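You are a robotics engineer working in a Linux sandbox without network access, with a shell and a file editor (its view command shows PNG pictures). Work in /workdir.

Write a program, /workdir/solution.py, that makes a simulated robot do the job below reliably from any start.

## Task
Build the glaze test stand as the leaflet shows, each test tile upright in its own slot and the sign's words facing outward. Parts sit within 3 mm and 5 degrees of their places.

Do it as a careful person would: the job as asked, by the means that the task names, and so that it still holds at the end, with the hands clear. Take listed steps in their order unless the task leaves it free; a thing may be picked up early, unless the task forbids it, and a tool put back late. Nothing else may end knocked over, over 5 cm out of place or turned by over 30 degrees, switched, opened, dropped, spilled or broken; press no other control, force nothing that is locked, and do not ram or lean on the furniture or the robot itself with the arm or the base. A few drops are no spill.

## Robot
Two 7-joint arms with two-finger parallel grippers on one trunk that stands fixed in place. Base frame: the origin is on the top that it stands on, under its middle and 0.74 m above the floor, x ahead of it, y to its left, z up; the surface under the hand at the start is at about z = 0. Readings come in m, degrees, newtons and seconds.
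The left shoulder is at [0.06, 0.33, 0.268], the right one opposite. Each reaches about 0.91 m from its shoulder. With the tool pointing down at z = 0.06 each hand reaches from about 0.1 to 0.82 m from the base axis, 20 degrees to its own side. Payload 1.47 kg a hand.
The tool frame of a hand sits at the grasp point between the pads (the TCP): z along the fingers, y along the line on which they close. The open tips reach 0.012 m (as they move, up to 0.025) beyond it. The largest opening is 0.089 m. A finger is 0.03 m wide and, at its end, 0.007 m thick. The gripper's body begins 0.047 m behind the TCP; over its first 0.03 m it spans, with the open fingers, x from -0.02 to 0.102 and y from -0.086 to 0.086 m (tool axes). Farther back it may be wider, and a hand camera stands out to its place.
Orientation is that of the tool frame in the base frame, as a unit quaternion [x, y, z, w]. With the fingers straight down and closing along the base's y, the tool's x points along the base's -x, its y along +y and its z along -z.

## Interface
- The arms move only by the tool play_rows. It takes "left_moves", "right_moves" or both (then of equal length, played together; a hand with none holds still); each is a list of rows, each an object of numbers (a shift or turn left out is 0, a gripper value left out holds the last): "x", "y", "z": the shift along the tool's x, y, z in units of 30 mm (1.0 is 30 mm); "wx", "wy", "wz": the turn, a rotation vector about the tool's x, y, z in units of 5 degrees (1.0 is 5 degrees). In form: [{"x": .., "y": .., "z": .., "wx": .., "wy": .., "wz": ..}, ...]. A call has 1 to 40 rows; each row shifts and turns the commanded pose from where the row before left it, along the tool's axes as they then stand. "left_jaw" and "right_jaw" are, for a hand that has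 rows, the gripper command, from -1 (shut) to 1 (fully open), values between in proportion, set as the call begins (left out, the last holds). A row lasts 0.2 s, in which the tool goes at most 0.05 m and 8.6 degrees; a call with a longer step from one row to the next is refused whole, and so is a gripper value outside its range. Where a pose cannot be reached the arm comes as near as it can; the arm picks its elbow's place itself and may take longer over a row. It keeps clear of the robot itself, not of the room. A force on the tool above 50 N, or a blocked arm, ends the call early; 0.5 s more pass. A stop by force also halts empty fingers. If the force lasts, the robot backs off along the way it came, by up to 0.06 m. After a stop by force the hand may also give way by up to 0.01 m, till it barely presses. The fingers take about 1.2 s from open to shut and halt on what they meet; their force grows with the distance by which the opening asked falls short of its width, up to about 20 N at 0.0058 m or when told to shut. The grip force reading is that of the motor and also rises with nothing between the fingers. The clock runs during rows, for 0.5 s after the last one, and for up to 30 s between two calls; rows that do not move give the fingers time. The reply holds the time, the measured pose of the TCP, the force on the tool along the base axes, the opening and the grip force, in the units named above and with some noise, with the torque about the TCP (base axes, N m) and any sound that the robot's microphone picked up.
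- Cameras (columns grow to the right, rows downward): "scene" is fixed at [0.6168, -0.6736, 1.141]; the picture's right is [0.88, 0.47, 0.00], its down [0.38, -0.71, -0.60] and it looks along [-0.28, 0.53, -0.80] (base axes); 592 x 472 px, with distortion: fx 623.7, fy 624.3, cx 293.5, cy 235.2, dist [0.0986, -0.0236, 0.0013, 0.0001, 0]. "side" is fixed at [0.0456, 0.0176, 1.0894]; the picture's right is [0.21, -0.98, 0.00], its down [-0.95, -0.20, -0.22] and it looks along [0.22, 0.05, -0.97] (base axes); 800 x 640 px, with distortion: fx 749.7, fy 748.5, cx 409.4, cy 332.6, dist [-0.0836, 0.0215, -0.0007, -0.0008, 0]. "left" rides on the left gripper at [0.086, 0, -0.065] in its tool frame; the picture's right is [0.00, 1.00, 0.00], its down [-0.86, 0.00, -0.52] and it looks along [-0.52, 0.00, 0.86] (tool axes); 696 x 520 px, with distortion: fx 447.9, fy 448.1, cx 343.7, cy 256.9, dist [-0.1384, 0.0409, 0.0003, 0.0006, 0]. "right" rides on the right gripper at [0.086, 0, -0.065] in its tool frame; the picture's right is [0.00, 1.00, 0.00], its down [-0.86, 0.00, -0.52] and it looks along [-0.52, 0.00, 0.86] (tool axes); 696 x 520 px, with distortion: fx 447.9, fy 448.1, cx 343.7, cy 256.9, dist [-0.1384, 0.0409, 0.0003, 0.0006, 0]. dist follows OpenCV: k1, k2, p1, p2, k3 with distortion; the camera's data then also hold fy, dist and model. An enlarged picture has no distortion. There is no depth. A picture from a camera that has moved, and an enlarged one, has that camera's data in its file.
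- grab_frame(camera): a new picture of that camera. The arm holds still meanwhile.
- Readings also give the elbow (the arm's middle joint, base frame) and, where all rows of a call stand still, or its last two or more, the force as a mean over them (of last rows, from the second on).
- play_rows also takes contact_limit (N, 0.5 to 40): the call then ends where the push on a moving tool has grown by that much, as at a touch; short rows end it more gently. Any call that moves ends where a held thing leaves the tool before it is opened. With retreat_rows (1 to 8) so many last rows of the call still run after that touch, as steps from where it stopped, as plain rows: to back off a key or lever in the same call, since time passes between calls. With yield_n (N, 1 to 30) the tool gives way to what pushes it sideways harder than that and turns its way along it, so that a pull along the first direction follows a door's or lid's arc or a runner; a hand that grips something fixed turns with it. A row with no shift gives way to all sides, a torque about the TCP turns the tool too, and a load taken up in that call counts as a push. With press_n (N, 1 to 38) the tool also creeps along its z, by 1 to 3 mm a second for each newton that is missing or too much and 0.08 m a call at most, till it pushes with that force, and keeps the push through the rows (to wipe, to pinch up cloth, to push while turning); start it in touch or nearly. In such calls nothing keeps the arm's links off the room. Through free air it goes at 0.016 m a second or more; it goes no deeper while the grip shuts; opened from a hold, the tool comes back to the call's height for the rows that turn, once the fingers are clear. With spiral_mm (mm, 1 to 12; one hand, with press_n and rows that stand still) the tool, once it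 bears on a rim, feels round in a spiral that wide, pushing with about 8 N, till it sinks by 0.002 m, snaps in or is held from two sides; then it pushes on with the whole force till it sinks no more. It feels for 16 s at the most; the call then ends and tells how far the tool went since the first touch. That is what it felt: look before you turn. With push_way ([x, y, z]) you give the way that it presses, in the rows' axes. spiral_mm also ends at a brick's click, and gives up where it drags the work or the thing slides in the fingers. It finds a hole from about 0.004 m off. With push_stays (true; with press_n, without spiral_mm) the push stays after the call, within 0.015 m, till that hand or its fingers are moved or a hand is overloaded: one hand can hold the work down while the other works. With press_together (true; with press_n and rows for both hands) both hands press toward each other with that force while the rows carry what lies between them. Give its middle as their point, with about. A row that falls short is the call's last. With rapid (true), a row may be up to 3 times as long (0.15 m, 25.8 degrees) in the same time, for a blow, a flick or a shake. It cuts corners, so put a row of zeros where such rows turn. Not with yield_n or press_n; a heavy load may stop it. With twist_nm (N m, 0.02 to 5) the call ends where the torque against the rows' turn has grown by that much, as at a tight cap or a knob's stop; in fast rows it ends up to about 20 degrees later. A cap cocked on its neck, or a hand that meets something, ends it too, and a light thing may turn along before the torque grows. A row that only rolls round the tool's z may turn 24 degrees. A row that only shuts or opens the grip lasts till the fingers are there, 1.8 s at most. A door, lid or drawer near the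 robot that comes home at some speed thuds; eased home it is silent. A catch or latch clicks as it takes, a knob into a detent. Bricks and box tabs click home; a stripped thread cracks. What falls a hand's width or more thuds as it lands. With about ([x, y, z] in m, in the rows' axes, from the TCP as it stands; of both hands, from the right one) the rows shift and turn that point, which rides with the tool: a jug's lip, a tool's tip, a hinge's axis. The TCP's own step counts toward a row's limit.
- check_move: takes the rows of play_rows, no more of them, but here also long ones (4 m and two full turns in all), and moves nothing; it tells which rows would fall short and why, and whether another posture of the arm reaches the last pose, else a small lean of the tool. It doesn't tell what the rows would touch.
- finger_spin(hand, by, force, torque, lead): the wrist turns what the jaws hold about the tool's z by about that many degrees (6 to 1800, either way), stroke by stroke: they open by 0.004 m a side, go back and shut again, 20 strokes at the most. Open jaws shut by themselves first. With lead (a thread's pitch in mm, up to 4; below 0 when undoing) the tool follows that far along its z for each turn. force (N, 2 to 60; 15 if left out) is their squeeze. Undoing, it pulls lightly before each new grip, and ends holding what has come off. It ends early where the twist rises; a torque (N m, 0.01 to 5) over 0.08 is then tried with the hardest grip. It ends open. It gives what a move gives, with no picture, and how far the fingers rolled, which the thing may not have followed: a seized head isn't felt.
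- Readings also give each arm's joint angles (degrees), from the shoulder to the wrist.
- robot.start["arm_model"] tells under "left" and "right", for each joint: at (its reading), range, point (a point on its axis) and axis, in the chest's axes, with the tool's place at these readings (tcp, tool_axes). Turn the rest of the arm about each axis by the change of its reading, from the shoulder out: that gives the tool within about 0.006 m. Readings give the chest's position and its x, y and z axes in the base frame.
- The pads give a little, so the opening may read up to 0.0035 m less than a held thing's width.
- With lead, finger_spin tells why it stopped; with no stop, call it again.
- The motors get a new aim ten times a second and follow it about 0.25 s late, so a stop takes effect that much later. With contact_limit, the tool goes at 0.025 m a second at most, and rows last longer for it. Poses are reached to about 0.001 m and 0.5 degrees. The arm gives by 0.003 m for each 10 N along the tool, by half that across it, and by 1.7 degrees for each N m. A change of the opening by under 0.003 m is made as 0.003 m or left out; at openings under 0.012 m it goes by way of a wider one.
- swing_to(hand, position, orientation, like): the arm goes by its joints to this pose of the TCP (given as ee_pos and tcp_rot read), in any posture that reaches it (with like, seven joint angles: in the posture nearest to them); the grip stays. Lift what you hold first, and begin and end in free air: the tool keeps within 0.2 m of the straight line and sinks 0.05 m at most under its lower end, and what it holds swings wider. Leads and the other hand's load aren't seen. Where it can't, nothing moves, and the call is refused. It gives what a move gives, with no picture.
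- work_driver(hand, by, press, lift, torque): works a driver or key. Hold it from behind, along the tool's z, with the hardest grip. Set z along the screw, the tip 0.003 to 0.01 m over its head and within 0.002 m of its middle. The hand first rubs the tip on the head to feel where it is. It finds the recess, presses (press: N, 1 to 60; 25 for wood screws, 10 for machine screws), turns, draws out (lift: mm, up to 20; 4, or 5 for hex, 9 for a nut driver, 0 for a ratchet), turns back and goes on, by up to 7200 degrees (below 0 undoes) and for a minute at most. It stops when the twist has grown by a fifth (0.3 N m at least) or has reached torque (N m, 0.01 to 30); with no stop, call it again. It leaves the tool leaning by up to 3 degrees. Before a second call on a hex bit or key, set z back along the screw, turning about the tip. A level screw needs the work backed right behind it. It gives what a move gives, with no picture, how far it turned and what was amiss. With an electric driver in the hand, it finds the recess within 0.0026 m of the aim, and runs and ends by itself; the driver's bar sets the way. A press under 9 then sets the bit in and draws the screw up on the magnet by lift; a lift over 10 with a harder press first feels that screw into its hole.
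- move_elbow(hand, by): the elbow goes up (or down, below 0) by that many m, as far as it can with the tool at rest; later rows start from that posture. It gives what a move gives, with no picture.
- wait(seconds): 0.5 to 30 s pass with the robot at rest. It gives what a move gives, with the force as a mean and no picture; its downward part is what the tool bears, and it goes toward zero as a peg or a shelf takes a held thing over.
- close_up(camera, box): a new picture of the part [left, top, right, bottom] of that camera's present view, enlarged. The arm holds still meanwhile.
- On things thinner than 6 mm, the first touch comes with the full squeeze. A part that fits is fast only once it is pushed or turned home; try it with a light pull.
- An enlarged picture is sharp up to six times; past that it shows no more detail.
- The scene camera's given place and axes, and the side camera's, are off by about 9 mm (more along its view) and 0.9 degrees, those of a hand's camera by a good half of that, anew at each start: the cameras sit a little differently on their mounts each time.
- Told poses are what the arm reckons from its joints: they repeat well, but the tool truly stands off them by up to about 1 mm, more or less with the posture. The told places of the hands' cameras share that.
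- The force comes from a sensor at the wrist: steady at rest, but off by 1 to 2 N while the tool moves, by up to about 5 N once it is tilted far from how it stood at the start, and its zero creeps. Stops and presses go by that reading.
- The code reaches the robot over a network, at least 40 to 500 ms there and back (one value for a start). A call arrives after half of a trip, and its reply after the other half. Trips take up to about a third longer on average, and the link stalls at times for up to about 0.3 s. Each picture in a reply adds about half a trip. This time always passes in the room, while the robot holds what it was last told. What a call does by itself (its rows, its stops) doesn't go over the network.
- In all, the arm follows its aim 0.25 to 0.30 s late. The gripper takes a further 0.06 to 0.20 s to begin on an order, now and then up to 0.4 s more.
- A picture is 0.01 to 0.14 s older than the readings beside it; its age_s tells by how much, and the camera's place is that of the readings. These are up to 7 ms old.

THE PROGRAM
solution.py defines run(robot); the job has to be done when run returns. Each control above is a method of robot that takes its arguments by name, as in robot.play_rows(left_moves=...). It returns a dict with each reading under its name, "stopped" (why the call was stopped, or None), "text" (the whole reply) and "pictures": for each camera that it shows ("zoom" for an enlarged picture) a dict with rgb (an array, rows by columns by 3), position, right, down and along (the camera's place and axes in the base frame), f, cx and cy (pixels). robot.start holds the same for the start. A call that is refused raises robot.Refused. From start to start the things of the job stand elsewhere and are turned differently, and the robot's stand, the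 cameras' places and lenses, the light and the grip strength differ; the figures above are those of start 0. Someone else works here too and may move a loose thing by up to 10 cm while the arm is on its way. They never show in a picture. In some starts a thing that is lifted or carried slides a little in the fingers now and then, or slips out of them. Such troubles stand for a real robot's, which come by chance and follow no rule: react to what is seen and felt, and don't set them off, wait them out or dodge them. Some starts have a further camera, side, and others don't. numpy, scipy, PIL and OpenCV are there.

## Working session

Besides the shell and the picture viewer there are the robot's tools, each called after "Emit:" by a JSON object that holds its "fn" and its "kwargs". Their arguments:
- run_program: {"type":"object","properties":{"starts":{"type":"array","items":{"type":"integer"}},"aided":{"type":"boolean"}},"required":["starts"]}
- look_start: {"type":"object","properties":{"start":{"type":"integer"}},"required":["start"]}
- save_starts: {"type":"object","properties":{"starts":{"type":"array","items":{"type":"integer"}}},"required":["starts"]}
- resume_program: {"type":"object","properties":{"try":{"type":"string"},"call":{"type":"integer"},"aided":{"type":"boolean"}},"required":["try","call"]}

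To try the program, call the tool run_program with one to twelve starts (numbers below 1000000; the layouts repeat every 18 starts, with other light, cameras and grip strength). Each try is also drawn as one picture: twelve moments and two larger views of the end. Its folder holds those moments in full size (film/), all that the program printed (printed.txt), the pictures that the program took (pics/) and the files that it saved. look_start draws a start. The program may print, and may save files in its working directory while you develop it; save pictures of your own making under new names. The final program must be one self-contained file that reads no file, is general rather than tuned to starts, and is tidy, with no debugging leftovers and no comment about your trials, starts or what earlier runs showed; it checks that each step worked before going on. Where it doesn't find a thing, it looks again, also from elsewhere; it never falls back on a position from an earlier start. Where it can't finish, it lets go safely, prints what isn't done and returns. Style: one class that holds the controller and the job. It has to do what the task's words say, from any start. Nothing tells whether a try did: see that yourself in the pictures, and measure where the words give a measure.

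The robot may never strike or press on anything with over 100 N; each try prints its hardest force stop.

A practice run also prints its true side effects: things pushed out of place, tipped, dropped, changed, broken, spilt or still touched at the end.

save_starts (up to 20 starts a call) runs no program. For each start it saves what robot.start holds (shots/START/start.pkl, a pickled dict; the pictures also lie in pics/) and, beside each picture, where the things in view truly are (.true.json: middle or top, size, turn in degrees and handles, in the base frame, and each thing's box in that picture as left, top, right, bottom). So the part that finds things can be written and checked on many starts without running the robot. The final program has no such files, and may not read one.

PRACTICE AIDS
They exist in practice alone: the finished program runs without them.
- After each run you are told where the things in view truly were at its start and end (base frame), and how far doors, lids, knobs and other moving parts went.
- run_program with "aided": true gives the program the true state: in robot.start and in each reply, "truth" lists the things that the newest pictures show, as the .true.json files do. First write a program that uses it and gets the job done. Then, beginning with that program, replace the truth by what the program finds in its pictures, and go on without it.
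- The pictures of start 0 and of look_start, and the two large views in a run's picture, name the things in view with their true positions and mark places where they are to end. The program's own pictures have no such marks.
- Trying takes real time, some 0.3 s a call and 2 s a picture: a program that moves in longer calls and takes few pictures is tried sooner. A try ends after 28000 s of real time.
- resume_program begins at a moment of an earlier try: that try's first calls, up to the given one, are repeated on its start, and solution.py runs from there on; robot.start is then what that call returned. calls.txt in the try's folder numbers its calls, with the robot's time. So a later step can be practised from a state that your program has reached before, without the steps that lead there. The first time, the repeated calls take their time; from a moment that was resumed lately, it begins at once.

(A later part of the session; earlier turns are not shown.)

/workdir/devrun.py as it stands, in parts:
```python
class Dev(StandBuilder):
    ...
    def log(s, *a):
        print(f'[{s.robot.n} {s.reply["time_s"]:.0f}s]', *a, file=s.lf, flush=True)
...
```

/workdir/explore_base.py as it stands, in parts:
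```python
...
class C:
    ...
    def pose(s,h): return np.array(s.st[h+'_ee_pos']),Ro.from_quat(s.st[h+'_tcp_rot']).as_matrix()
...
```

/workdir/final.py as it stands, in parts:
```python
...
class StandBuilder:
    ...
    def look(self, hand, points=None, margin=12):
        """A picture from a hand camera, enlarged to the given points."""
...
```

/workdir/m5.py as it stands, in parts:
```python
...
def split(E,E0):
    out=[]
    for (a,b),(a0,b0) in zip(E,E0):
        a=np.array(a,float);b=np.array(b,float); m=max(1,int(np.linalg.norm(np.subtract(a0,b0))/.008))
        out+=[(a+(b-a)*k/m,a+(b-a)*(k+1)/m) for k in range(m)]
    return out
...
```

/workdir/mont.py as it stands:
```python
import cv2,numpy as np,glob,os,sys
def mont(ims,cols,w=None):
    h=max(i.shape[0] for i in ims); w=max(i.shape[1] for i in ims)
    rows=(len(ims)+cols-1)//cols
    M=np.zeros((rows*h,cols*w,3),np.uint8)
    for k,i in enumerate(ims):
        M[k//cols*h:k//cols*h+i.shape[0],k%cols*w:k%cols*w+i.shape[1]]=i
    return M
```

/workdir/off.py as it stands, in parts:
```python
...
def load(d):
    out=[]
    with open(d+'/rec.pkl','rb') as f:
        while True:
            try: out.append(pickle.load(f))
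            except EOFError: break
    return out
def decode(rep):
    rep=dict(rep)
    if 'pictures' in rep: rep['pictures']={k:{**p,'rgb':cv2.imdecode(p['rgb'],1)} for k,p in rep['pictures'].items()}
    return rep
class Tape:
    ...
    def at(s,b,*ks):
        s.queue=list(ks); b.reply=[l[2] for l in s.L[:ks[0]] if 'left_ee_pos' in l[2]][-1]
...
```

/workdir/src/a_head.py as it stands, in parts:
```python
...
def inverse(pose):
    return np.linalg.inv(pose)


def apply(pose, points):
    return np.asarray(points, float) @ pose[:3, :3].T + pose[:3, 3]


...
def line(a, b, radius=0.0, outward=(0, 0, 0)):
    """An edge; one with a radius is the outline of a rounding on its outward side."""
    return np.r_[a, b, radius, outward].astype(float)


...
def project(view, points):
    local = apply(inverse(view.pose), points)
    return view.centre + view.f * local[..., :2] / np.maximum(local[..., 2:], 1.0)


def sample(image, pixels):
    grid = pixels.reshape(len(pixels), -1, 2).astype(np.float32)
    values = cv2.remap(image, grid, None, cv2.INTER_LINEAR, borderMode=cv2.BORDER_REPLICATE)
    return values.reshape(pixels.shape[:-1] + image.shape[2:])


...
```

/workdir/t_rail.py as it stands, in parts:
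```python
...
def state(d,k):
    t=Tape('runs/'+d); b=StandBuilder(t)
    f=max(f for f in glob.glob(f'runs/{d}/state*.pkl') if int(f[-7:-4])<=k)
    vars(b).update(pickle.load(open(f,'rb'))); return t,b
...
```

```bash
cd /workdir; cat src/d_find.py; cat src/e_job.py
```

```text
    # Finding things

    def add(self, kind, name, on=None, seat=None):
        pose = np.eye(4) if on is None else on.pose @ seat
        part = Record(kind=kind, name=name, pose=pose, on=on, known=False, hand=None, grip=None)
        self.parts.append(part)
        return part

    def with_load(self, part):
        """A part and all that stands on it."""
        return [part] + [top for p in self.parts if p.on is part for top in self.with_load(p)]

    def relocate(self, parts, pose):
        change = pose @ inverse(parts[0].pose)
        for part in parts:
            part.pose = change @ part.pose

    def likely_places(self, view, kind, count):
        """Where on the table the edges of a flat part's top match the picture best."""
        top, cell, half = SHAPES[kind].top, 2.0, 230
        eye, along = view.pose[:3, 3], view.pose[:3, 2]
        middle = eye + along * (top[0, 2] - eye[2]) / along[2]
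        extent = (np.abs(top[:, :2]).max(0) / cell).astype(int) + 2
        kernels = np.zeros((2, *(2 * extent[::-1] + 1)), np.float32)
        for edge in top:
            a, b = (tuple(int(v) for v in np.round(end / cell + extent)) for end in (edge[:2], edge[3:5]))
            cv2.line(kernels[int(a[1] == b[1])], a, b, 1.0)
        kernels /= kernels.sum((1, 2), keepdims=True) + kernels.sum() / 2
        lens = np.array([[view.f, 0, view.centre[0]], [0, view.f, view.centre[1]], [0, 0, 1]])
        cells = np.array([[cell, 0, -cell * half], [0, cell, -cell * half], [0, 0, 0], [0, 0, 1]])
        found = []
        for yaw in range(0, 180, 3):
            plane = frame(*middle, yaw)
            flat = cv2.warpPerspective(view.image, lens @ (inverse(view.pose) @ plane)[:3] @ cells,
                                       (2 * half, 2 * half), flags=cv2.INTER_LINEAR | cv2.WARP_INVERSE_MAP,
                                       borderMode=cv2.BORDER_REPLICATE)
            floor = (0.4 * (cv2.blur(flat, (3, 3)).mean(2) + 40)) ** 2
            slopes = [(cv2.Sobel(flat, -1, 1 - k, k) ** 2).sum(2) for k in (0, 1)]
            marks = [slopes[k] / (slopes[k] + 4 * slopes[1 - k] + floor) for k in (0, 1)]
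            match = sum(cv2.filter2D(mark, -1, kernel) for mark, kernel in zip(marks, kernels))
            for _ in range(3):
                _, score, _, (i, j) = cv2.minMaxLoc(match)
                found.append((score, plane @ frame((i - half) * cell, (j - half) * cell, -middle[2])))
                cv2.circle(match, (i, j), 6, 0.0, -1)
        places = []
        for _, pose in sorted(found, key=lambda item: -item[0]):
            offsets = [between(pose, other) for other in places]
            if all(np.linalg.norm(o[:2]) > 10 or abs((o[5] + 90) % 180 - 90) > 7 for o in offsets):
                places.append(pose)
                if len(places) == count:
                    break
        return places

    def find(self, view, part, places):
        """Tries a part and its load at these places on the table and keeps the best match."""
        group, before = self.with_load(part), part.pose
        for member in group:
            member.known = False
        others = self.bodies([p for p in self.parts if p.known and p.hand is None])
        best = 0.0, before
        for place, turn in itertools.product(places, (0,) if part.kind in ("rail", "setter") else (0, 180)):
            self.relocate(group, place @ frame(yaw=turn))
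            if gap(self.bodies([part]), others) < -5:
                continue
            share = self.fit([view], group, (3, 3, 0, 0, 0, 2))
            share *= self.in_sight(view, apply(part.pose, SHAPES[part.kind].top[:, :3]), [part]).mean() ** 0.5
            if share > best[0]:
                best = share, part.pose
        found = best[0] > 0.5
        self.relocate(group, best[1] if found else before)
        for member in group:
            member.known = found
        return found

    def find_leaflet(self, views):
        """The leaflet is an obstacle: a sheet that is brighter than all around its outline."""
        model = SHAPES["leaflet"]
        inward = 7 * np.cross(unit(np.array([-265.0, 0, 135])), model.ways)
        inward *= np.sign(((model.points.mean(0) - model.points) * inward).sum(1))[:, None]
        pairs = np.stack([model.points + inward, model.points - inward])[:, ::2]
        guesses = self.random.uniform((380, -450, -35), (700, 450, 35), (20000, 3))
        for spread in (1.0, 0.5, 0.25, 0.0):
            turn = np.exp(1j * np.radians(guesses[:, 2, None, None]))
            flat = (pairs[..., 0] + 1j * pairs[..., 1]) * turn + (guesses[:, :2] @ (1, 1j))[:, None, None]
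            points = np.stack([flat.real, flat.imag, np.broadcast_to(pairs[..., 2], flat.shape)], -1)
            scores = 0
            for view in views:
                light, pixels = view.image.min(2), project(view, points)
                inside = ((pixels > 0) & (pixels < light.shape[::-1])).all((1, 3))
                values = sample(light, pixels) / np.median(light)
                scores += (inside * np.clip(values[:, 0] - np.maximum(values[:, 1], 1), -0.3, 0.3)).sum(1)
            best = guesses[np.argsort(-scores)[:60]]
            guesses = best.repeat(60, 0) + spread * self.random.normal(0, (8, 15, 2), (3600, 3))
        self.leaflet.pose = frame(*best[0, :2], 0, best[0, 2])
        self.leaflet.known = scores.max() > 3

    def survey(self, wanted):
        """Looks over the table from one place after another until all these are found."""
        for hand, x, y in LOOKOUTS:
            missing = [part for part in wanted if not part.known]
            if not missing:
                break
            goal = self.viewpoint(hand, (x, y, 0), 520, 180, 15)
            if self.posture(hand, goal) is not None and self.travel(hand, goal, WIDEST):
                view = self.look(hand)
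                places = {kind: self.likely_places(view, kind, 12 if kind == "rail" else 4)
                          for kind in {part.kind for part in missing}}
                for part in missing:
                    self.find(view, part, places[part.kind])
        return all(part.known for part in wanted)

    def views_of(self, holder, point, turns, hands):
        """Slanted pictures of a holder and its load, from each of these sides that is in reach."""
        for turn, hand in itertools.product(turns, hands):
            goal = self.viewpoint(hand, apply(holder.pose, point), 330, heading(holder.pose) + turn, -5)
            if self.posture(hand, goal) is None or self.clearance(goal, WIDEST) < 20:
                continue
            if self.travel(hand, goal, WIDEST):
                group = self.with_load(holder)
                view = self.look(hand, self.outline_of(*group))
                if self.fit([view], group, (4, 4, 0, 0, 0, 2)) > 0.45:
                    yield view
                else:
                    holder.known = False
                    self.survey([holder])

    def read_glazes(self):
        """Names the tiles by how their colours stand to each other."""
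        tiles = [part for part in self.parts if part.kind == "tile"]
        faces = [(x, y, z) for x in (-4, 4) for y in range(-12, 13, 4) for z in range(36, 53, 4)]
        seen = [[] for _ in tiles]
        for view in self.views_of(self.setter, (0, 0, 15), (0, 180, 40, -40, 140, -140), HANDS[::-1]):
            for tile, colours in zip(tiles, seen):
                colours += self.colour(view, tile, faces)
            if all(seen):
                colours = np.array([np.mean(colours, 0) for colours in seen])
                misses = contrasts(colours)[:, None] - contrasts(np.log(list(GLAZES.values())))
                costs = ((misses - 0.5 * misses.mean(2, keepdims=True)) ** 2).sum(2)
                for tile, colour, k in zip(tiles, colours, linear_sum_assignment(costs)[1]):
                    tile.name, tile.glaze = f"{list(GLAZES)[k]} tile", colour
                self.note("costs", np.sort(costs, 1)[:, :2].T)
                return True
        return False

    def read_sign(self, sign):
        """Turns the sign's frame so that its pale label lies on the front."""
        face = [(x, y, z) for x in (-3, 3) for y in range(-42, 43, 3) for z in range(14, 34, 2)]
        board = [(x, y, 15) for x in (-80, -58) for y in range(-45, 46, 5)]
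        for view in self.views_of(self.block, (-50, 0, 15), (180, 0, 150, -150, 30, -30), HANDS):
            colours = self.colour(view, sign, face) + self.colour(view, self.block, board)
            self.note("sign", view, colours, apply(inverse(sign.pose), view.pose[:3, 3]))
            if len(colours) == 2:
                pale = colours[0][2] - colours[1][2] > -0.3
                if pale != (apply(inverse(sign.pose), view.pose[:3, 3])[0] < 0):
                    sign.pose = sign.pose @ frame(yaw=180)
                return True
        return False

    # Moving among the parts

    def held(self, hand):
        return next((part for part in self.parts if part.hand == hand), None)

    def obstacles(self, ignore=()):
        parts = [p for p in self.parts if p.known and p.hand is None and not any(p is q for q in ignore)]
        return np.concatenate([self.bodies(parts), self.fixtures])

    def clearance(self, tool, opening, load=None, obstacles=None):
        moving = solids(tool, gripper_boxes(opening))
        if load is not None:
            moving = np.concatenate([moving, solids(tool @ load.grip, SHAPES[load.kind].boxes)])
        return gap(moving, self.obstacles() if obstacles is None else obstacles)

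    def travel(self, hand, goal, opening=None):
        """Goes up, across at the lowest clear height, and down to the goal."""
        if goal is not RESTS[hand]:
            self.park(OTHER[hand])
        start, load = self.aim[hand], self.held(hand)
        opening = opening if load is None else None
        width = max(self.opening(hand), opening or 0)
        tall = np.concatenate([self.fixtures, self.bodies([self.leaflet] * int(self.leaflet.known))])
        low = self.obstacles([self.leaflet])[:-len(self.fixtures)]
        best = None
        for height in np.arange(min(start[2, 3], goal[2, 3]), 450, 15):
            a, b = (raised(pose, max(0, height - pose[2, 3])) for pose in (start, goal))
            room = min(min(self.clearance(pose, width, load, low), self.clearance(pose, width, load, tall) + 10)
                       for pose in [a] + self.path(hand, a, b, 20))
            if best is None or room > best[0] + 1:
                best = room, a, b
            if room >= 18:
                break
        _, a, b = best
        if a[2, 3] > start[2, 3] + 1 and not self.move(hand, a):
            return False
        return self.move(hand, b, goal, opening=opening)

    def park(self, hand):
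        """Takes an arm out of the other's way and puts its elbow upright again."""
        if np.abs(between(self.aim[hand], RESTS[hand])).max() > 8:
            self.travel(hand, RESTS[hand])
            if abs(self.joints(hand)[2]) > 25 and self.aim[hand][2, 3] > 350:
                self.swing(hand, RESTS[hand])

    # Picking and placing

    def grasps(self, part):
        """Ways to hold a part, best first; each has the tool's pose in the part's frame."""
        found, body = [], solids(np.eye(4), SHAPES[part.kind].boxes)
        for width, tip, yaw, spots, cost in GRIPS[part.kind]:
            for pitch, (x, y), turn in itertools.product((0, 12, -12, 22, -22, 32, -32), spots, (0, 180)):
                tips = frame(x, y, tip + 15 * np.sin(np.radians(abs(pitch))), yaw + turn, pitch)
                pose = tips @ frame(z=fingertip(width)) @ DOWN
                if gap(solids(pose, gripper_boxes(width)[:4]), body) > 3:
                    found.append(Record(pose=pose, width=width, cost=cost + 0.02 * abs(pitch)
                                        + 0.003 * np.hypot(x - spots[0][0], y)))
        return sorted(found, key=lambda grasp: grasp.cost)

    def plan(self, part, holder, seat, failed):
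        """The hand, grasp and way round with the most room at both ends."""
        obstacles, best = self.obstacles([part]), None
        hands = HANDS if part.pose[1, 3] > -30 else HANDS[::-1]
        turns = (0, 180) if part.kind in ("rail", "tile") or holder is self.block else (0,)
        for hand, (rank, grasp), turn in itertools.product(hands, enumerate(self.grasps(part)), turns):
            pick, place = part.pose @ grasp.pose, holder.pose @ seat @ frame(yaw=turn) @ grasp.pose
            liked = {"side": 180, "tile": 0}.get(part.kind, 90 if hand == "left" else -90)
            cost = grasp.cost + 0.5 * (hand != hands[0])
            cost += 0.35 * (1 - np.cos(np.radians(heading(place) - heading(holder.pose) - liked)))
            cost += sum(0.4 + (plan.rank == rank) for plan in failed if plan.hand == hand)
            if best is not None and 3 - cost <= best.merit:
                continue
            if any(self.posture(hand, raised(pose, up)) is None for pose in (pick, place) for up in (0, 110)):
                continue
            room = {slack: min(slack, *(self.clearance(raised(pick, up), grasp.width + 2 * slack, None, obstacles)
                                        for up in (0, 25, 50, 80))) for slack in (5, 3.5, 2.5)}
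            slack = max(room, key=room.get)
            least = min(room[slack], 3, *(self.clearance(raised(place, up), grasp.width + 5, None, obstacles)
                                          for up in (0, 25, 50)))
            if least > 0.5 and (best is None or least - cost > best.merit):
                best = Record(hand=hand, rank=rank, grasp=grasp.pose, width=grasp.width, slack=slack, room=least,
                              holder=holder, seat=seat @ frame(yaw=turn), merit=least - cost)
        return best

    def plan_detour(self, part, holder, seat, failed):
        """A first move into an empty slot, from which another grip reaches the part's place."""
        spare = [(self.setter, slot) for _, slot in SETTER_SEATS] if part.kind == "tile" else [
            (self.block, slot @ frame(yaw=90 * (part.kind == "sign"))) for _, slot in BLOCK_SEATS[:2]]
        start, best = part.pose, (-np.inf, None)
        for shelf, slot in spare if part.kind != "rail" else []:
            if any(np.linalg.norm(between(p.pose, shelf.pose @ slot)[:3]) < 15 for p in self.with_load(shelf)[1:]):
                continue
            first = self.plan(part, shelf, slot, failed)
            if first is not None:
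                part.pose = shelf.pose @ first.seat
                second = self.plan(part, holder, seat, [])
                part.pose = start
                if second is not None and first.merit + second.merit > best[0]:
                    best = first.merit + second.merit, first
        return best[1]

    def confirm(self, hand, part, whole):
        """Looks whether the part is still where it was, and refines its place."""
        root = part.on or part
        view = self.look(hand, self.outline_of(root, part) if whole else self.outline_of(part), 25)
        spread = (3, 3, 0, 0, 0, 1.5) if whole else (1, 1, 0, 0, 0, 0.5)
        root.known = self.fit([view], self.with_load(root), spread) > 0.5
        return root.known and self.fit([view], [part], (1, 1, 0, 0, 0, 1)) > 0.45

    def pick(self, part, plan):
        hand, opening = plan.hand, plan.width + 2 * plan.slack
        over = {"side": 58, "rail": 25, "tile": 30, "sign": 22}[part.kind]
        if not (self.travel(hand, raised(part.pose @ plan.grasp, 105), WIDEST)
                and self.confirm(hand, part, True)
                and self.move(hand, raised(part.pose @ plan.grasp, over), pace=10, opening=opening)
                and self.confirm(hand, part, False)):
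            return False
        goal = part.pose @ plan.grasp
        if not self.move(hand, raised(goal, over - 4), goal, pace=4, contact_limit=4):
            self.move(hand, raised(self.aim[hand], 80), pace=15)
            return False
        self.set_jaw(hand, 0)
        if abs(self.opening(hand) + 0.5 - plan.width) > 2.5:
            self.set_jaw(hand, opening)
            self.move(hand, raised(self.aim[hand], 80), pace=15)
            return False
        miss = between(goal, self.tool(hand))
        part.hand, part.on, part.width = hand, None, plan.width
        part.grip = inverse(plan.grasp @ step(miss * (1, 0, 1, 0, 1, 0)))
        return self.move(hand, raised(self.aim[hand], 25), pace=5)

    def measure(self, part, holder, seat, wide):
        """Looks at the held part and at its place in one picture."""
        hand = part.hand
        near = {"side": box(0, 0, 130, 70, 0, 86), "rail": box(0, 0, 120, 230, -30, 18),
                "tile": box(0, 0, 36, 100, 0, 30), "sign": box(0, 0, 50, 110, 0, 36)}[part.kind]
        part.pose = self.tool(hand) @ part.grip
        view = self.look(hand, np.r_[apply(holder.pose @ seat, corners([near])), self.outline_of(part)])
        slide = 3.0 if wide else 1.0
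        held = self.fit([view], [part], (slide, 0.3, slide, 0.2, slide, 0.3 if part.kind == "tile" else 0.1), view.tool)
        part.grip = inverse(view.tool) @ part.pose
        found = self.fit([view], self.with_load(holder) if part.kind == "rail" else [holder],
                         (1.5, 1.5, 0, 0, 0, 0.5))
        return view, held, found

    def place(self, part, plan):
        hand, holder, seat = plan.hand, plan.holder, plan.seat
        depth = 15 if part.kind == "rail" else SHAPES[holder.kind].boxes[0, 1, 2] - seat[2, 3]
        foot = corners(SHAPES[part.kind].boxes)
        foot = foot[foot[:, 2] == 0]

        def above(height):
            return raised(holder.pose @ seat, height) @ inverse(part.grip)

        if not self.travel(hand, above(depth + 25)):
            return False
        self.measure(part, holder, seat, True)
        self.move(hand, above(depth + 3), pace=6)
        for attempt in range(12):
            if part.hand is None:
                return False
            view, held, found = self.measure(part, holder, seat, False)
            offset = apply(inverse(holder.pose @ seat) @ part.pose, foot) - foot
            worst = np.abs(offset[:, :2]).max()
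            self.note("align", part, holder, seat, view, held, found, worst)
            if worst < (0.9 if part.kind == "rail" else 0.6) + 0.07 * attempt:
                down = offset[:, 2].min() + 1.5
                self.move(hand, raised(self.aim[hand], -down), pace=1.0, contact_limit=8)
                left = (inverse(holder.pose @ seat) @ self.tool(hand) @ part.grip)[2, 3]
                self.note("push", round(left, 2))
                if left < 3:
                    break
                view, held, found = self.measure(part, holder, seat, False)
                self.note("stuck", part, holder, seat, view, held, found, worst)
            self.move(hand, above(depth + 9), above(depth + 3), pace=3)
        else:
            return False
        part.hand, part.on, part.pose = None, holder, holder.pose @ seat
        self.set_jaw(hand, plan.width + 7)
        self.move(hand, raised(self.aim[hand], 65), pace=10)
        view = self.look(hand, np.r_[self.outline_of(part), apply(part.pose, corners([box(0, 0, 60, 100, 0, 20)]))])
        self.fit([view], self.with_load(holder.on or holder), (1, 1, 0, 0, 0, 0.3))
        share = self.fit([view], [part], (1, 1, 1, 1, 1, 1))
        self.note("seated", round(share, 2), between(holder.pose @ seat, part.pose))
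        part.pose = holder.pose @ seat
        return True

    def note(self, *args):
        pass

    # The job

    def prepare(self):
        for hand in HANDS:
            self.move(hand, raised(self.aim[hand], 400 - self.aim[hand][2, 3]), opening=WIDEST)
        for hand in HANDS:
            self.swing(hand, RESTS[hand])
        views = []
        for hand, y in (("right", -230), ("left", 230)):
            for x, tilt in ((540, 45), (480, 40), (600, 50)):
                goal = self.viewpoint(hand, (x, y, 0), 520, 180, tilt)
                view = self.swing(hand, goal) and self.move(hand, goal) and self.calibrate(hand)
                if view:
                    view.pose = view.tool @ self.mount[hand]
                    views.append(view)
                    break
            else:
                raise RuntimeError(f"the {hand} camera could not be calibrated")
            self.swing(hand, RESTS[hand])
        self.leaflet = self.add("leaflet", "leaflet")
        self.find_leaflet(views)
        self.note("leaflet", views)
        self.plinth = self.add("plinth", "plinth")
        self.block = self.add("block", "parts block")
        self.setter = self.add("setter", "tile setter")
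        for holder, seats in ((self.block, BLOCK_SEATS), (self.setter, SETTER_SEATS)):
            for kind, seat in seats:
                self.add(kind, kind, holder, seat)
        rails = [self.add("rail", "rail") for _ in RAIL_SEATS]
        if not self.survey([self.plinth, self.block, self.setter, *rails]):
            raise RuntimeError("not all parts were found")
        self.level_camera("left")
        self.level_camera("right")
        if not self.read_glazes():
            raise RuntimeError("the tiles' colours could not be read")
        self.read_sign(next(part for part in self.parts if part.kind == "sign"))

    def transfer(self, part, holder, seat):
        failed = []
        for _ in range(5):
            root = part.on or part
            if not root.known:
                self.survey([root])
            plan = self.plan(part, holder, seat, failed) or self.plan_detour(part, holder, seat, failed)
            self.note("plan", part, plan)
            if plan is not None and self.pick(part, plan):
                if not self.place(part, plan):
                    break
                if plan.holder is holder:
                    return
            elif plan is not None and root.known:
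                failed.append(plan)
        raise RuntimeError(f"the {part.name} is not in its place")

    def build(self):
        self.prepare()
        sides, rails = ([part for part in self.parts if part.kind == kind] for kind in ("side", "rail"))
        named = {part.name: part for part in self.parts}
        for side, seat in zip(sides, SIDE_SEATS):
            self.transfer(side, self.plinth, seat)
        for rail, seat in zip(rails, RAIL_SEATS):
            self.transfer(rail, self.plinth, seat)
        for rail, row in list(zip(rails, ROWS))[::-1]:
            turn = 0 if (inverse(self.plinth.pose) @ rail.pose)[0, 0] > 0 else 180
            for glaze, seat in zip(row, TILE_SEATS):
                self.transfer(named[f"{glaze} tile"], rail, frame(yaw=turn) @ seat)
        self.transfer(named["sign"], self.plinth, SIGN_SEAT)
        for hand in HANDS:
            self.park(hand)


def run(robot):
    try:
        StandBuilder(robot).build()
    except RuntimeError as trouble:
        print("Not done:", trouble)
```

```bash
cd /workdir; cat mk.sh devtools.py devrec.py devrun.py off.py t_rail.py summ.sh ed.py show.py; sed -n 1,40p x_side.py | cut -c1-200; ls runs | tail -30; df -h /workdir | tail -1
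```

```text
#!/bin/bash
cd /workdir
cat src/a_head.py src/b_arm.py src/c_see.py src/d_find.py src/e_job.py > final.py
cat final.py devtools.py devrec.py devrun.py $1 > solution.py
python3 -m py_compile solution.py
def overlay(b,view,parts,scale=1,gamma=.6,im=None,col=(0,255,0)):
    if im is None:
        im=(255*(view.image[...,::-1].clip(0,255)/255)**gamma).astype('u1')
        im=cv2.resize(im,None,fx=scale,fy=scale,interpolation=cv2.INTER_CUBIC)
    P,_=b.visible_edges(view,parts,900)
    for q in (project(view,P)+.5)*scale-.5:
        cv2.circle(im,(int(q[0]*16),int(q[1]*16)),10,col,-1,cv2.LINE_AA,4)
    return im

import pickle as _pickle, time as _time, traceback as _tb
np.set_printoptions(suppress=True, precision=2, linewidth=200)
class Recorder:
    def __init__(s, robot):
        s.r = robot; s.start = robot.start; s.Refused = robot.Refused; s.f = open('rec.pkl', 'wb'); s.n = 0
        s.dump('start', {}, robot.start)
    def dump(s, name, kw, rep):
        rep = dict(rep)
        if 'pictures' in rep:
            rep['pictures'] = {k: {**p, 'rgb': cv2.imencode('.png', p['rgb'])[1]} for k, p in rep['pictures'].items() if k not in ('scene', 'side')}
        _pickle.dump((name, kw, rep), s.f); s.f.flush()
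    def __getattr__(s, name):
        def call(**kw):
            s.n += 1
            try: rep = getattr(s.r, name)(**kw)
            except s.Refused as e:
                s.dump(name, kw, {'refused': str(e)}); print('REFUSED', name, str(e)[:200]); raise
            s.dump(name, kw, rep); return rep
        return call

class Dev(StandBuilder):
    def __init__(s, robot):
        s.lf = open('log.txt', 'w'); s.k = 0
        super().__init__(robot)
    def log(s, *a):
        print(f'[{s.robot.n} {s.reply["time_s"]:.0f}s]', *a, file=s.lf, flush=True)
    def save(s, tag, im):
        cv2.imwrite(f'o{s.robot.n:03d}_{tag}.jpg', im)
    def fit(s, views, parts, spread, base=None):
        before = parts[0].pose
        r = super().fit(views, parts, spread, base)
        if not getattr(s, 'quiet', 0) and parts[0].kind != 'fingers':
            s.log('   fit', parts[0].kind, len(parts), '%.2f' % r, between(before, parts[0].pose))
            v = views[0]; v.over = overlay(s, v, parts, im=getattr(v, 'over', None), col=[(0, 255, 0), (255, 0, 255), (255, 255, 0)][getattr(v, 'nfit', 0) % 3]); v.nfit = getattr(v, 'nfit', 0) + 1
            s.save('fit', v.over)
        return r
    def find(s, view, part, places):
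        s.quiet = 1; r = super().find(view, part, places); s.quiet = 0
        s.log('find', part.name, r, part.pose[:3, 3], '%.1f' % heading(part.pose)); return r
    def level_camera(s, hand):
        m = s.mount[hand]; super().level_camera(hand)
        s.log('mount', hand, between(CAMERA_MOUNT, m), between(CAMERA_MOUNT, s.mount[hand]), s.plinth.pose[:3, 3])
    def read_glazes(s):
        r = super().read_glazes()
        for p in s.parts:
            if p.kind == 'tile': s.log('glaze', p.name, getattr(p, 'glaze', None), p.pose[:2, 3])
        return r
    def play(s, hand, poses, opening=None, **o):
        r = super().play(hand, poses, opening, **o)
        if not r: s.log('  STOP', hand, (s.reply['stopped'] or '')[:60], between(poses[-1], s.tool(hand)), s.reply[hand + '_force'], [l for l in s.reply['text'].split('\n') if 'reach' in l and l.find('short')], s.joints(hand))
        return r
    def set_jaw(s, hand, opening):
        super().set_jaw(hand, opening); s.log('  jaw', opening, '%.1f' % s.opening(hand), s.reply[hand + '_force'], s.joints(hand))
    def note(s, what, *a):
        if what in ('align', 'stuck'):
            part, holder, seat, view, held, found, worst = a
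            s.log(' ', what, part.name, between(holder.pose @ seat, part.pose), 'worst %.2f' % worst, 'aim-told', between(view.tool, s.aim[part.hand]))
        elif what == 'plan':
            p = a[1]; s.log('PLAN', a[0].name, p and (p.hand, p.grasp[:3, 3], round(heading(a[0].pose @ p.grasp)), p.slack, round(p.room, 1), round(p.merit, 2), p.holder.kind, p.width))
        elif what == 'leaflet':
            s.log('leaflet', s.leaflet.known, apply(s.leaflet.pose, (96.5, 0, 0)), heading(s.leaflet.pose))
        elif what == 'sign': s.log(' sign', *a[1:])
        else: s.log(' ', what, *a)
    def lost_load(s, hand):
        r = super().lost_load(hand)
        if r: s.log('  LOST', s.tool(hand)[:3, 3], s.reply['text'][:300]); print('LOST at call', s.robot.n)
        return r
    def transfer(s, part, holder, seat):
        _pickle.dump({k: v for k, v in vars(s).items() if k not in ('robot', 'lf', 'reply', 'lens')}, open(f'state{s.robot.n:03d}.pkl', 'wb'))
        super().transfer(part, holder, seat)

def run(robot):
    b = Dev(Recorder(robot))
    try: b.build(); print('finished')
    except RuntimeError as e: print('Not done:', e)
import pickle,time,glob,json,sys,numpy as np,cv2
from mont import mont
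np.set_printoptions(suppress=True,precision=2,linewidth=200)
def source(names=('a_head','b_arm','c_see','d_find','e_job')):
    import os
    return ''.join(open(f'/workdir/src/{n}.py').read() for n in names if os.path.exists(f'/workdir/src/{n}.py'))
def load(d):
    out=[]
    with open(d+'/rec.pkl','rb') as f:
        while True:
            try: out.append(pickle.load(f))
            except EOFError: break
    return out
def decode(rep):
    rep=dict(rep)
    if 'pictures' in rep: rep['pictures']={k:{**p,'rgb':cv2.imdecode(p['rgb'],1)} for k,p in rep['pictures'].items()}
    return rep
class Tape:
    class Refused(Exception): pass
    def __init__(s,d): s.L=load(d); s.start=decode(s.L[0][2]); s.pics=[k for k,l in enumerate(s.L) if l[0]=='close_up']; s.queue=[]
    def close_up(s,camera,box): return decode(s.L[s.queue.pop(0)][2])
    def at(s,b,*ks):
        s.queue=list(ks); b.reply=[l[2] for l in s.L[:ks[0]] if 'left_ee_pos' in l[2]][-1]
def truth(start):
    T={}
    for f in glob.glob(f'/workdir/shots/{start%18}/pics/*.true.json'):
        for t in json.load(open(f))['things']: T[(t['name'],tuple(t['centre']))]=t
    return list(T.values())
from off import *
exec(source()); exec(open('devtools.py').read())
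def state(d,k):
    t=Tape('runs/'+d); b=StandBuilder(t)
    f=max(f for f in glob.glob(f'runs/{d}/state*.pkl') if int(f[-7:-4])<=k)
    vars(b).update(pickle.load(open(f,'rb'))); return t,b
def prof(v,P,a,bb,way,R=2.5,n=25):
    pts=apply(P,np.linspace(a,bb,n)); eye=v.pose[:3,3]
    w=P[:3,:3]@np.array(way,float); o=np.arange(-R,R,.02)
    pr=sample(v.image,project(v,pts[:,None]+o[:,None]*w)).mean(0)
    pr=cv2.GaussianBlur(pr,(1,0),0,sigmaY=3)
    g=np.linalg.norm(np.gradient(pr,axis=0),axis=1)
    k=[i for i in range(3,len(o)-3) if g[i]>g[i-1] and g[i]>=g[i+1] and g[i]>.35*g.max()]
    return ' '.join('%.2f(%.0f)'%(o[i],g[i]*10) for i in k)
if __name__=='__main__':
  for d,k in(('015_start8',167),('015_start8',163),('015_start4',288)):
    t,b=state(d,k); t.at(b,k); v=b.look('right')
    rails=[p for p in b.parts if p.kind=='rail']; r=rails[2 if d[-1]=='8' else 0]
    print(d,k,r.pose[:3,3],heading(r.pose),v.pose[:3,3],v.f)
    P=r.pose
    print(' y ends',[(y,prof(v,P,(-3,y,18),(3,y,18),(0,1,0),4)) for y in(-75.6,-40.4,-17.6,17.6,40.4,75.6)])
    s=np.sign(apply(inverse(P),v.pose[:3,3])[0])
    print(' x',[(x,z,prof(v,P,(x,y0,z),(x,y0+8,z),(1,0,0))) for x,z,y0 in((14*s,0,25),(14*s,18,25),(4.6*s,18,-4),(-14*s,18,28))])
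#!/bin/bash
for d in /workdir/runs/$1_start*; do echo -n "== $(basename $d) "; grep -E "push|PLAN|seated|LOST|find .*True|reach" $d/log.txt | awk '{ if ($3=="PLAN") {p=1; printf " %s:", substr($4,1,4)} else if ($3=="push") printf "%.1f,", $4; else if ($3=="LOST") printf "LOST%s", $1"]"; else if ($3=="find") {if (p) printf "FOUND(%s)", $4} else if ($3=="STOP") printf "REACH%s", $1"]"; else if ($4<0.7) printf "(%s)", $4 }'; echo; tail -1 $d/printed.txt; done
def sub(f,a,b):
    f=f if '.' in f else f'/workdir/src/{f}.py'
    s=open(f).read(); assert s.count(a)==1,(f,a,s.count(a)); open(f,'w').write(s.replace(a,b))
def cut(f,a,z,b):
    f=f if '.' in f else f'/workdir/src/{f}.py'
    s=open(f).read(); i=s.index(a); j=s.index(z,i+1) if z else len(s); open(f,'w').write(s[:i]+b+s[j:])
import sys,cv2,glob
from mont import mont
d=sys.argv[1]; sc=float(sys.argv[2]); cols=int(sys.argv[3]); ims=[]
from off import *
L=None
def raw(k):
    global L
    L=L or load('runs/'+d); return decode(L[k][2])['pictures']['zoom']['rgb'][...,::-1].copy()
for k in sys.argv[4:]:
    f=glob.glob(f"runs/{d}/o{int(k):03d}_*.jpg")[0] if k.isdigit() else f"runs/{d}/{k}"
    im=cv2.resize(raw(int(k[1:])) if k[0]=='r' and k[1:].isdigit() else cv2.imread(f),None,fx=sc,fy=sc,interpolation=cv2.INTER_AREA); cv2.putText(im,k,(4,16),0,.55,(0,0,255),2); ims.append(im)
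cv2.imwrite('v/a.png',mont(ims,cols))

import base64,zlib
def run(robot):
    r=Recorder(robot); r.start={**r.start,**_pickle.loads(zlib.decompress(base64.b64decode("eJzt1X2QVWUZAPD9YFeQxPxA0THNsloxvh2HGO2srnmQFTUY1Bmx9bJ72Xttd+/O7l0BkcSSQfIapYdSxswJcIZGMJ0SQuUuGpHhByoIyliK
    b=Dev(r)
    print(b.tool('right'),b.opening('right'))
    b.move('right',raised(b.aim['right'],100)); g=frame(380,-80,300,0)@DOWN; b.move('right',g)
    foot=apply(g,(0,0,52))
    for yaw,tilt in((-90,-59),(90,-59),(-60,-59),(60,-59),(120,-59),(-120,-59)):
        goal=b.viewpoint('left',foot,230,yaw,tilt)
        print(yaw,goal[:3,3],b.posture('left',goal))
        if goal[1,3]>0 and b.swing('left',goal):
            v=b.look('left',foot+corners([box(0,0,30,30,-12,16)]),5); cv2.imwrite(f'side{yaw}.png',v.image[...,::-1])
            b.move('right',frame(380,-80,300,90)@DOWN)
            v=b.look('left',foot+corners([box(0,0,30,30,-12,16)]),5); cv2.imwrite(f'side{yaw}b.png',v.image[...,::-1])
            break
008_start35
009_start0
010_start0
011_start0
012_start0
013_start0
014_start0
014_start2
014_start3
014_start5
015_start2
015_start3
015_start4
015_start5
015_start6
015_start7
015_start8
015_start9
016_start1
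016_start10
016_start11
016_start12
016_start13
016_start14
016_start15
016_start16
016_start17
016_start2
016_start3
016_start6
/dev/vda        252G  4.1G   78G   6% /
```

View /workdir/start0/pics/000_scene.png

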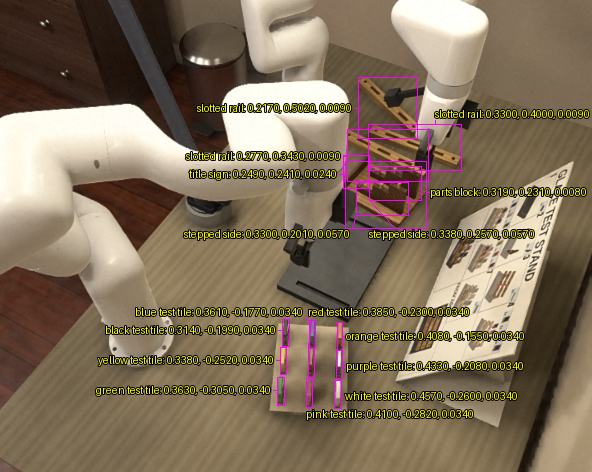

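```bash
cd /workdir; for s in 11 14; do echo == $s; grep -n "PLAN sign" runs/016_start$s/log.txt | head -1; sed -n '/PLAN sign/,$p' runs/016_start$s/log.txt | cut -c1-200; done
```

```text
== 11
267:[272 593s] PLAN sign ('right', array([  0.  , -29.  ,  45.64]), -88, 5, 3, np.float64(2.41), 'plinth', 6)
[272 593s] PLAN sign ('right', array([  0.  , -29.  ,  45.64]), -88, 5, 3, np.float64(2.41), 'plinth', 6)
[274 598s]    fit block 2 0.80 [-1.79  0.82  0.    0.    0.    0.05]
[274 598s]    fit sign 1 0.85 [-0.07  0.18  0.    0.    0.    0.06]
[276 601s]    fit block 2 0.82 [0.25 0.   0.   0.   0.   0.1 ]
[276 601s]    fit sign 1 0.87 [-0.09 -0.06  0.    0.    0.   -0.09]
[278 606s]   jaw 0 6.0 [-0.1, -0.1, 0.2] [ 62.1  30.2  10.8 107.2  -8.1  43.8 -14.6]
[282 612s]    fit sign 1 0.94 [-0.13 -1.25 -0.25 -2.23 -0.16 -0.07]
[282 612s]    fit plinth 1 0.79 [-1.08  1.21  0.    0.    0.   -0.4 ]
[284 614s]    fit sign 1 0.94 [ 0.    0.12  1.11 -0.08 -0.    0.02]
[284 614s]    fit plinth 1 0.84 [0.23 0.4  0.   0.   0.   0.  ]
[284 614s]   align sign [ 0.11 -0.51 15.39 -0.12 -0.1   0.22] worst 0.52 aim-told [ 0.  0.  0.  0. -0. -0.]
[285 618s]   STOP right stopped in row 17 (right hand): the force on the tool change [ 1.26  0.1  -4.28 -0.08  0.25  0.04] [-0.4, -0.1, 1.0] [] [ 49.3   1.1   9.7 149.9   1.9  27.3 -33.1]
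[285 618s]   push 3.05
[286 618s]    fit sign 1 0.79 [ 0.44  0.    0.16  0.56 -0.03 -0.08]
[286 618s]    fit plinth 1 0.89 [-0.34  0.    0.    0.    0.   -0.01]
[286 618s]   stuck sign [ 0.7   0.14  3.32  0.78 -0.17  0.08] worst 0.52 aim-told [-0. -0.  0. -0.  0. -0.]
[288 621s]    fit sign 1 0.90 [ 0.18 -0.12 -0.55 -0.19 -0.25  0.06]
[288 621s]    fit plinth 1 0.84 [ 0.38 -0.    0.    0.    0.    0.02]
[288 621s]   align sign [-0.07  0.17 13.51 -0.28  0.15  0.12] worst 0.18 aim-told [ 0.  0.  0.  0. -0.  0.]
[289 625s]   STOP right stopped in row 15 (right hand): the force on the tool change [ 1.23 -0.01 -3.69 -0.19  0.04  0.12] [-0.1, -0.2, 0.3] [] [ 49.1   1.6  10.  149.    1.6  28.6 -32.6]
[289 625s]   push 2.49
[290 627s]   jaw 13 12.8 [-0.1, -0.3, 0.3] [ 49.1   1.6  10.  149.    1.6  28.5 -32.6]
[292 629s]    fit plinth 16 0.65 [0.19 0.73 0.   0.   0.   0.04]
[292 629s]    fit sign 1 0.84 [ 0.23 -0.45 -0.78  0.6  -0.59 -0.09]
[292 629s]   seated 0.84 [ 0.23 -0.45 -0.78  0.6  -0.59 -0.09]
== 14
270:[273 563s] PLAN sign ('left', array([  0.  , -29.  ,  45.64]), 91, 5, 3, np.float64(2.91), 'plinth', 6)
[273 563s] PLAN sign ('left', array([  0.  , -29.  ,  45.64]), 91, 5, 3, np.float64(2.91), 'plinth', 6)
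[278 578s]    fit block 2 0.83 [-0.77 -0.69  0.    0.    0.   -0.09]
[278 578s]    fit sign 1 0.80 [ 0.02 -0.07  0.    0.    0.   -0.07]
[280 580s]    fit block 2 0.73 [ 0.34 -0.68  0.    0.    0.   -0.11]
[280 580s]    fit sign 1 0.79 [ 0.06 -0.23  0.    0.    0.    0.39]
[282 585s]   jaw 0 5.9 [-0.2, 0.0, 0.3] [  4.9 -28.1  36.6 173.1  30.4  33.9 -76.7]
[286 591s]    fit sign 1 0.72 [-0.15 -3.78 -3.35 -5.88  0.28 -0.05]
[286 591s]    fit plinth 1 0.70 [ 1.12 -1.34  0.    0.    0.   -0.31]
[288 593s]    fit sign 1 0.74 [-0.03 -0.98 -0.04 -0.67  0.12 -0.  ]
[288 593s]    fit plinth 1 0.74 [ 0.25 -0.06  0.    0.    0.   -0.23]
[288 593s]   align sign [-0.35 -1.01 14.18 -0.87  0.13  0.14] worst 1.02 aim-told [-0.  0.  0. -0.  0.  0.]
[290 595s]    fit sign 1 0.80 [-0.11 -1.52 -0.55 -1.4   0.12  0.03]
[290 595s]    fit plinth 1 0.73 [0.02 0.02 0.   0.   0.   0.02]
[290 595s]   align sign [-0.42 -1.55 13.68 -1.16  0.02  0.17] worst 1.57 aim-told [ 0.  0.  0.  0. -0.  0.]
[292 597s]    fit sign 1 0.69 [ 0.14  1.66  0.53  0.91 -0.18  0.02]
[292 597s]    fit plinth 1 0.70 [-0.09  0.19  0.    0.    0.   -0.04]
[292 597s]   align sign [ 0.26  2.26 14.66  0.94  0.17 -0.02] worst 2.27 aim-told [ 0.  0.  0. -0. -0.  0.]
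[294 600s]    fit sign 1 0.69 [ 0.01  0.11 -0.83  0.06 -0.02  0.01]
[294 600s]    fit plinth 1 0.71 [0.23 0.   0.   0.   0.   0.05]
[294 600s]   align sign [ 0.13 -0.37 12.11  0.03 -0.4  -0.17] worst 0.38 aim-told [-0. -0.  0.  0. -0.  0.]
[295 603s]   push 0.84
[296 605s]   jaw 13 12.9 [0.0, -0.1, 0.2] [ -1.5  16.5  62.8 138.6 -27.8  43.3  -7.2]
[298 607s]    fit plinth 16 0.47 [ 0.34 -2.03  0.    0.    0.    0.16]
[298 607s]    fit sign 1 0.79 [ 0.05  0.54  0.77 -0.59 -0.5  -0.35]
[298 607s]   seated 0.79 [ 0.05  0.54  0.77 -0.59 -0.5  -0.35]
```

```bash
cd /workdir; python3 show.py 016_start11 0.75 3 282 284 286 288 292 r292
```

```text
(no output)
```

View /workdir/v/a.png

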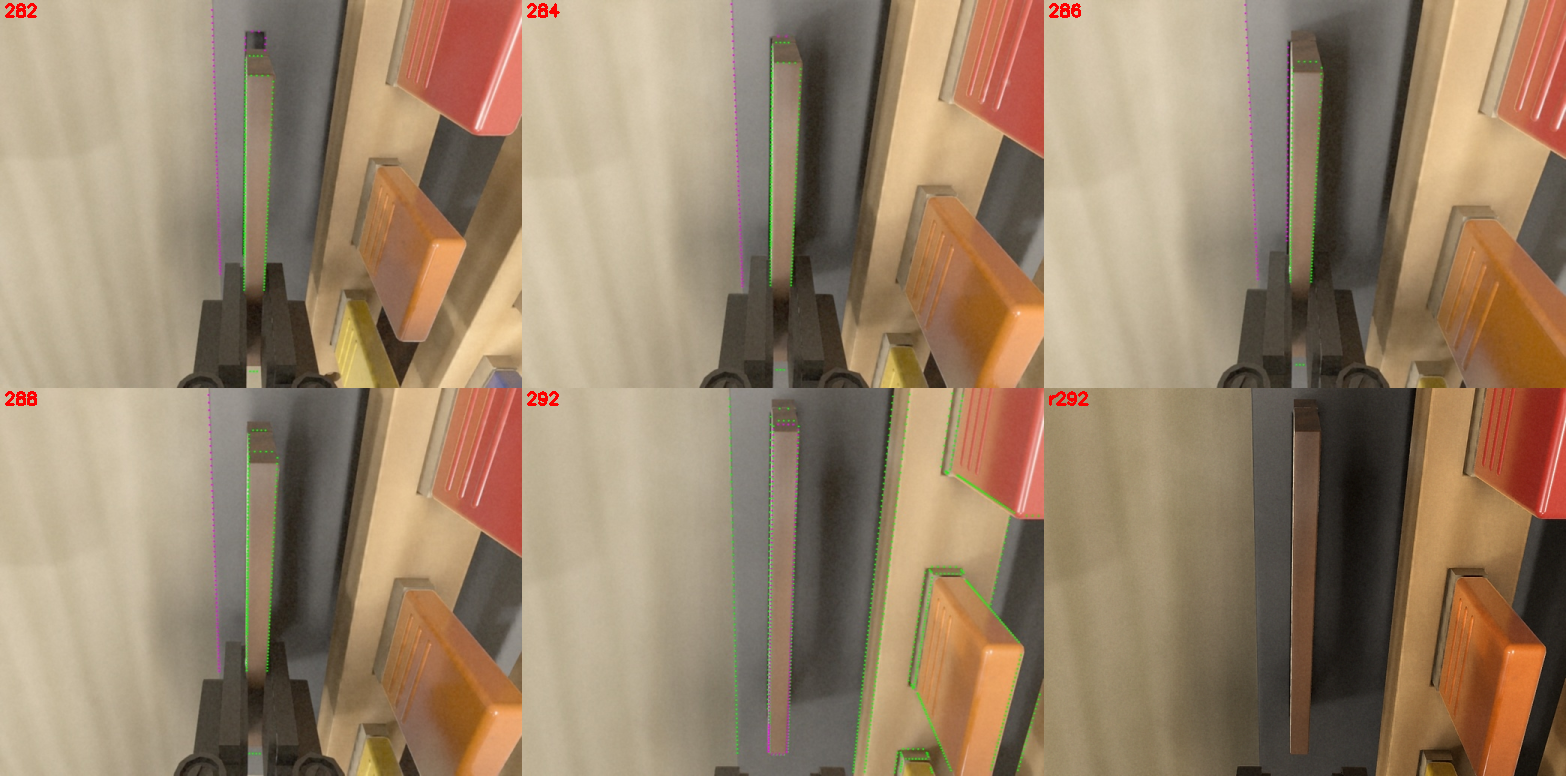

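```bash
cd /workdir; cat > t_s1.py <<'E'
from off import *
ims=[]
for d,ks in (('016_start11',(282,284,286,288,292)),('016_start14',(286,288,290,294,298))):
    L=load('runs/'+d)
    for k in ks:
        p=decode(L[k][2])['pictures']['zoom']; im=p['rgb'][...,::-1]
        im=(255*(im/255.)**.6).astype('u1')
        c=im[0:170,280:410]; c=cv2.resize(c,None,fx=2.4,fy=2.4,interpolation=cv2.INTER_CUBIC); cv2.putText(c,f'{k} f{p["f"]:.0f}',(4,16),0,.55,(0,0,255),2); ims.append(c)
cv2.imwrite('v/a.png',mont(ims,5))
E
python3 t_s1.py
```

```text
(no output)
```

View /workdir/v/a.png

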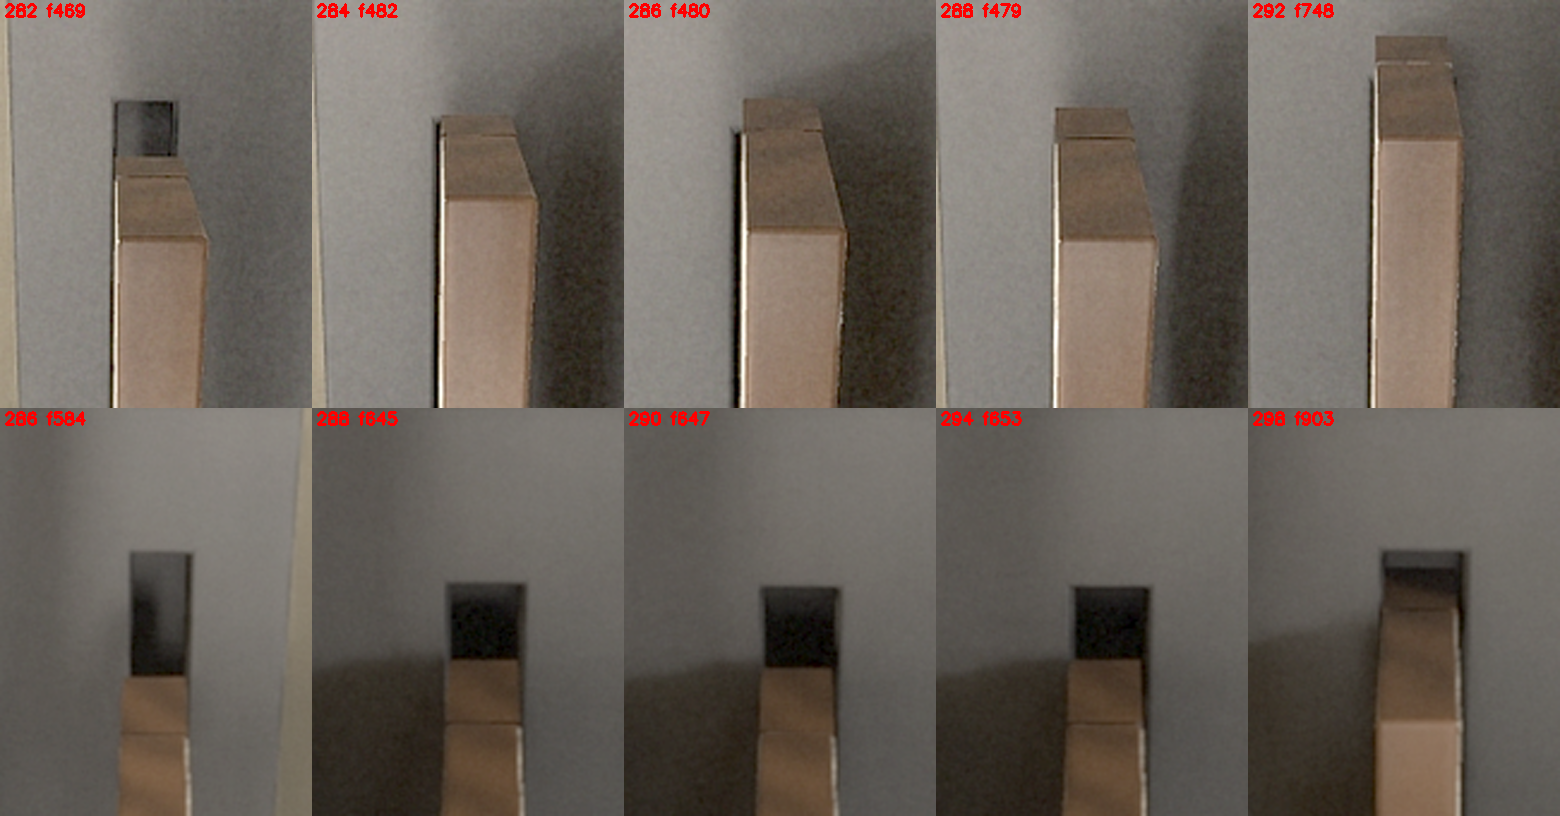

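```bash
cd /workdir; mkdir -p old; cp -r src old/src016; cat > t_s2.py <<'E'
from t_rail import *
ims=[]
for s in (1,6,10,11,12,14,15,16):
    d=f'016_start{s}'
    k=[int(l[1:].split()[0]) for l in open(f'runs/{d}/log.txt') if l.split()[2:3]==['sign']][0]
    t,b=state(d,k+1 if glob.glob(f'runs/{d}/state{k:03d}.pkl')==[] else k)
    hand=t.L[k][1]['camera']; t.at(b,k); v=b.look(hand)
    p=[p for p in b.parts if p.kind=='sign'][0]
    x=3*np.sign(apply(inverse(p.pose),v.pose[:3,3])[0])
    ys,zs=np.meshgrid(np.arange(56,-56,-.15),np.arange(40,4,-.15))
    im=sample(v.image,project(v,apply(p.pose,np.stack([ys*0+x,ys,zs],-1))))[...,::-1].astype('u1').copy()
    for z in (9,12,14,34,36): cv2.line(im,(0,int((40-z)/.15)),(25,int((40-z)/.15)),(0,0,255),1)
    ims.append(im)
cv2.imwrite('v/a.png',mont(ims,2))
E
python3 t_s2.py
```

```text
(no output)
```

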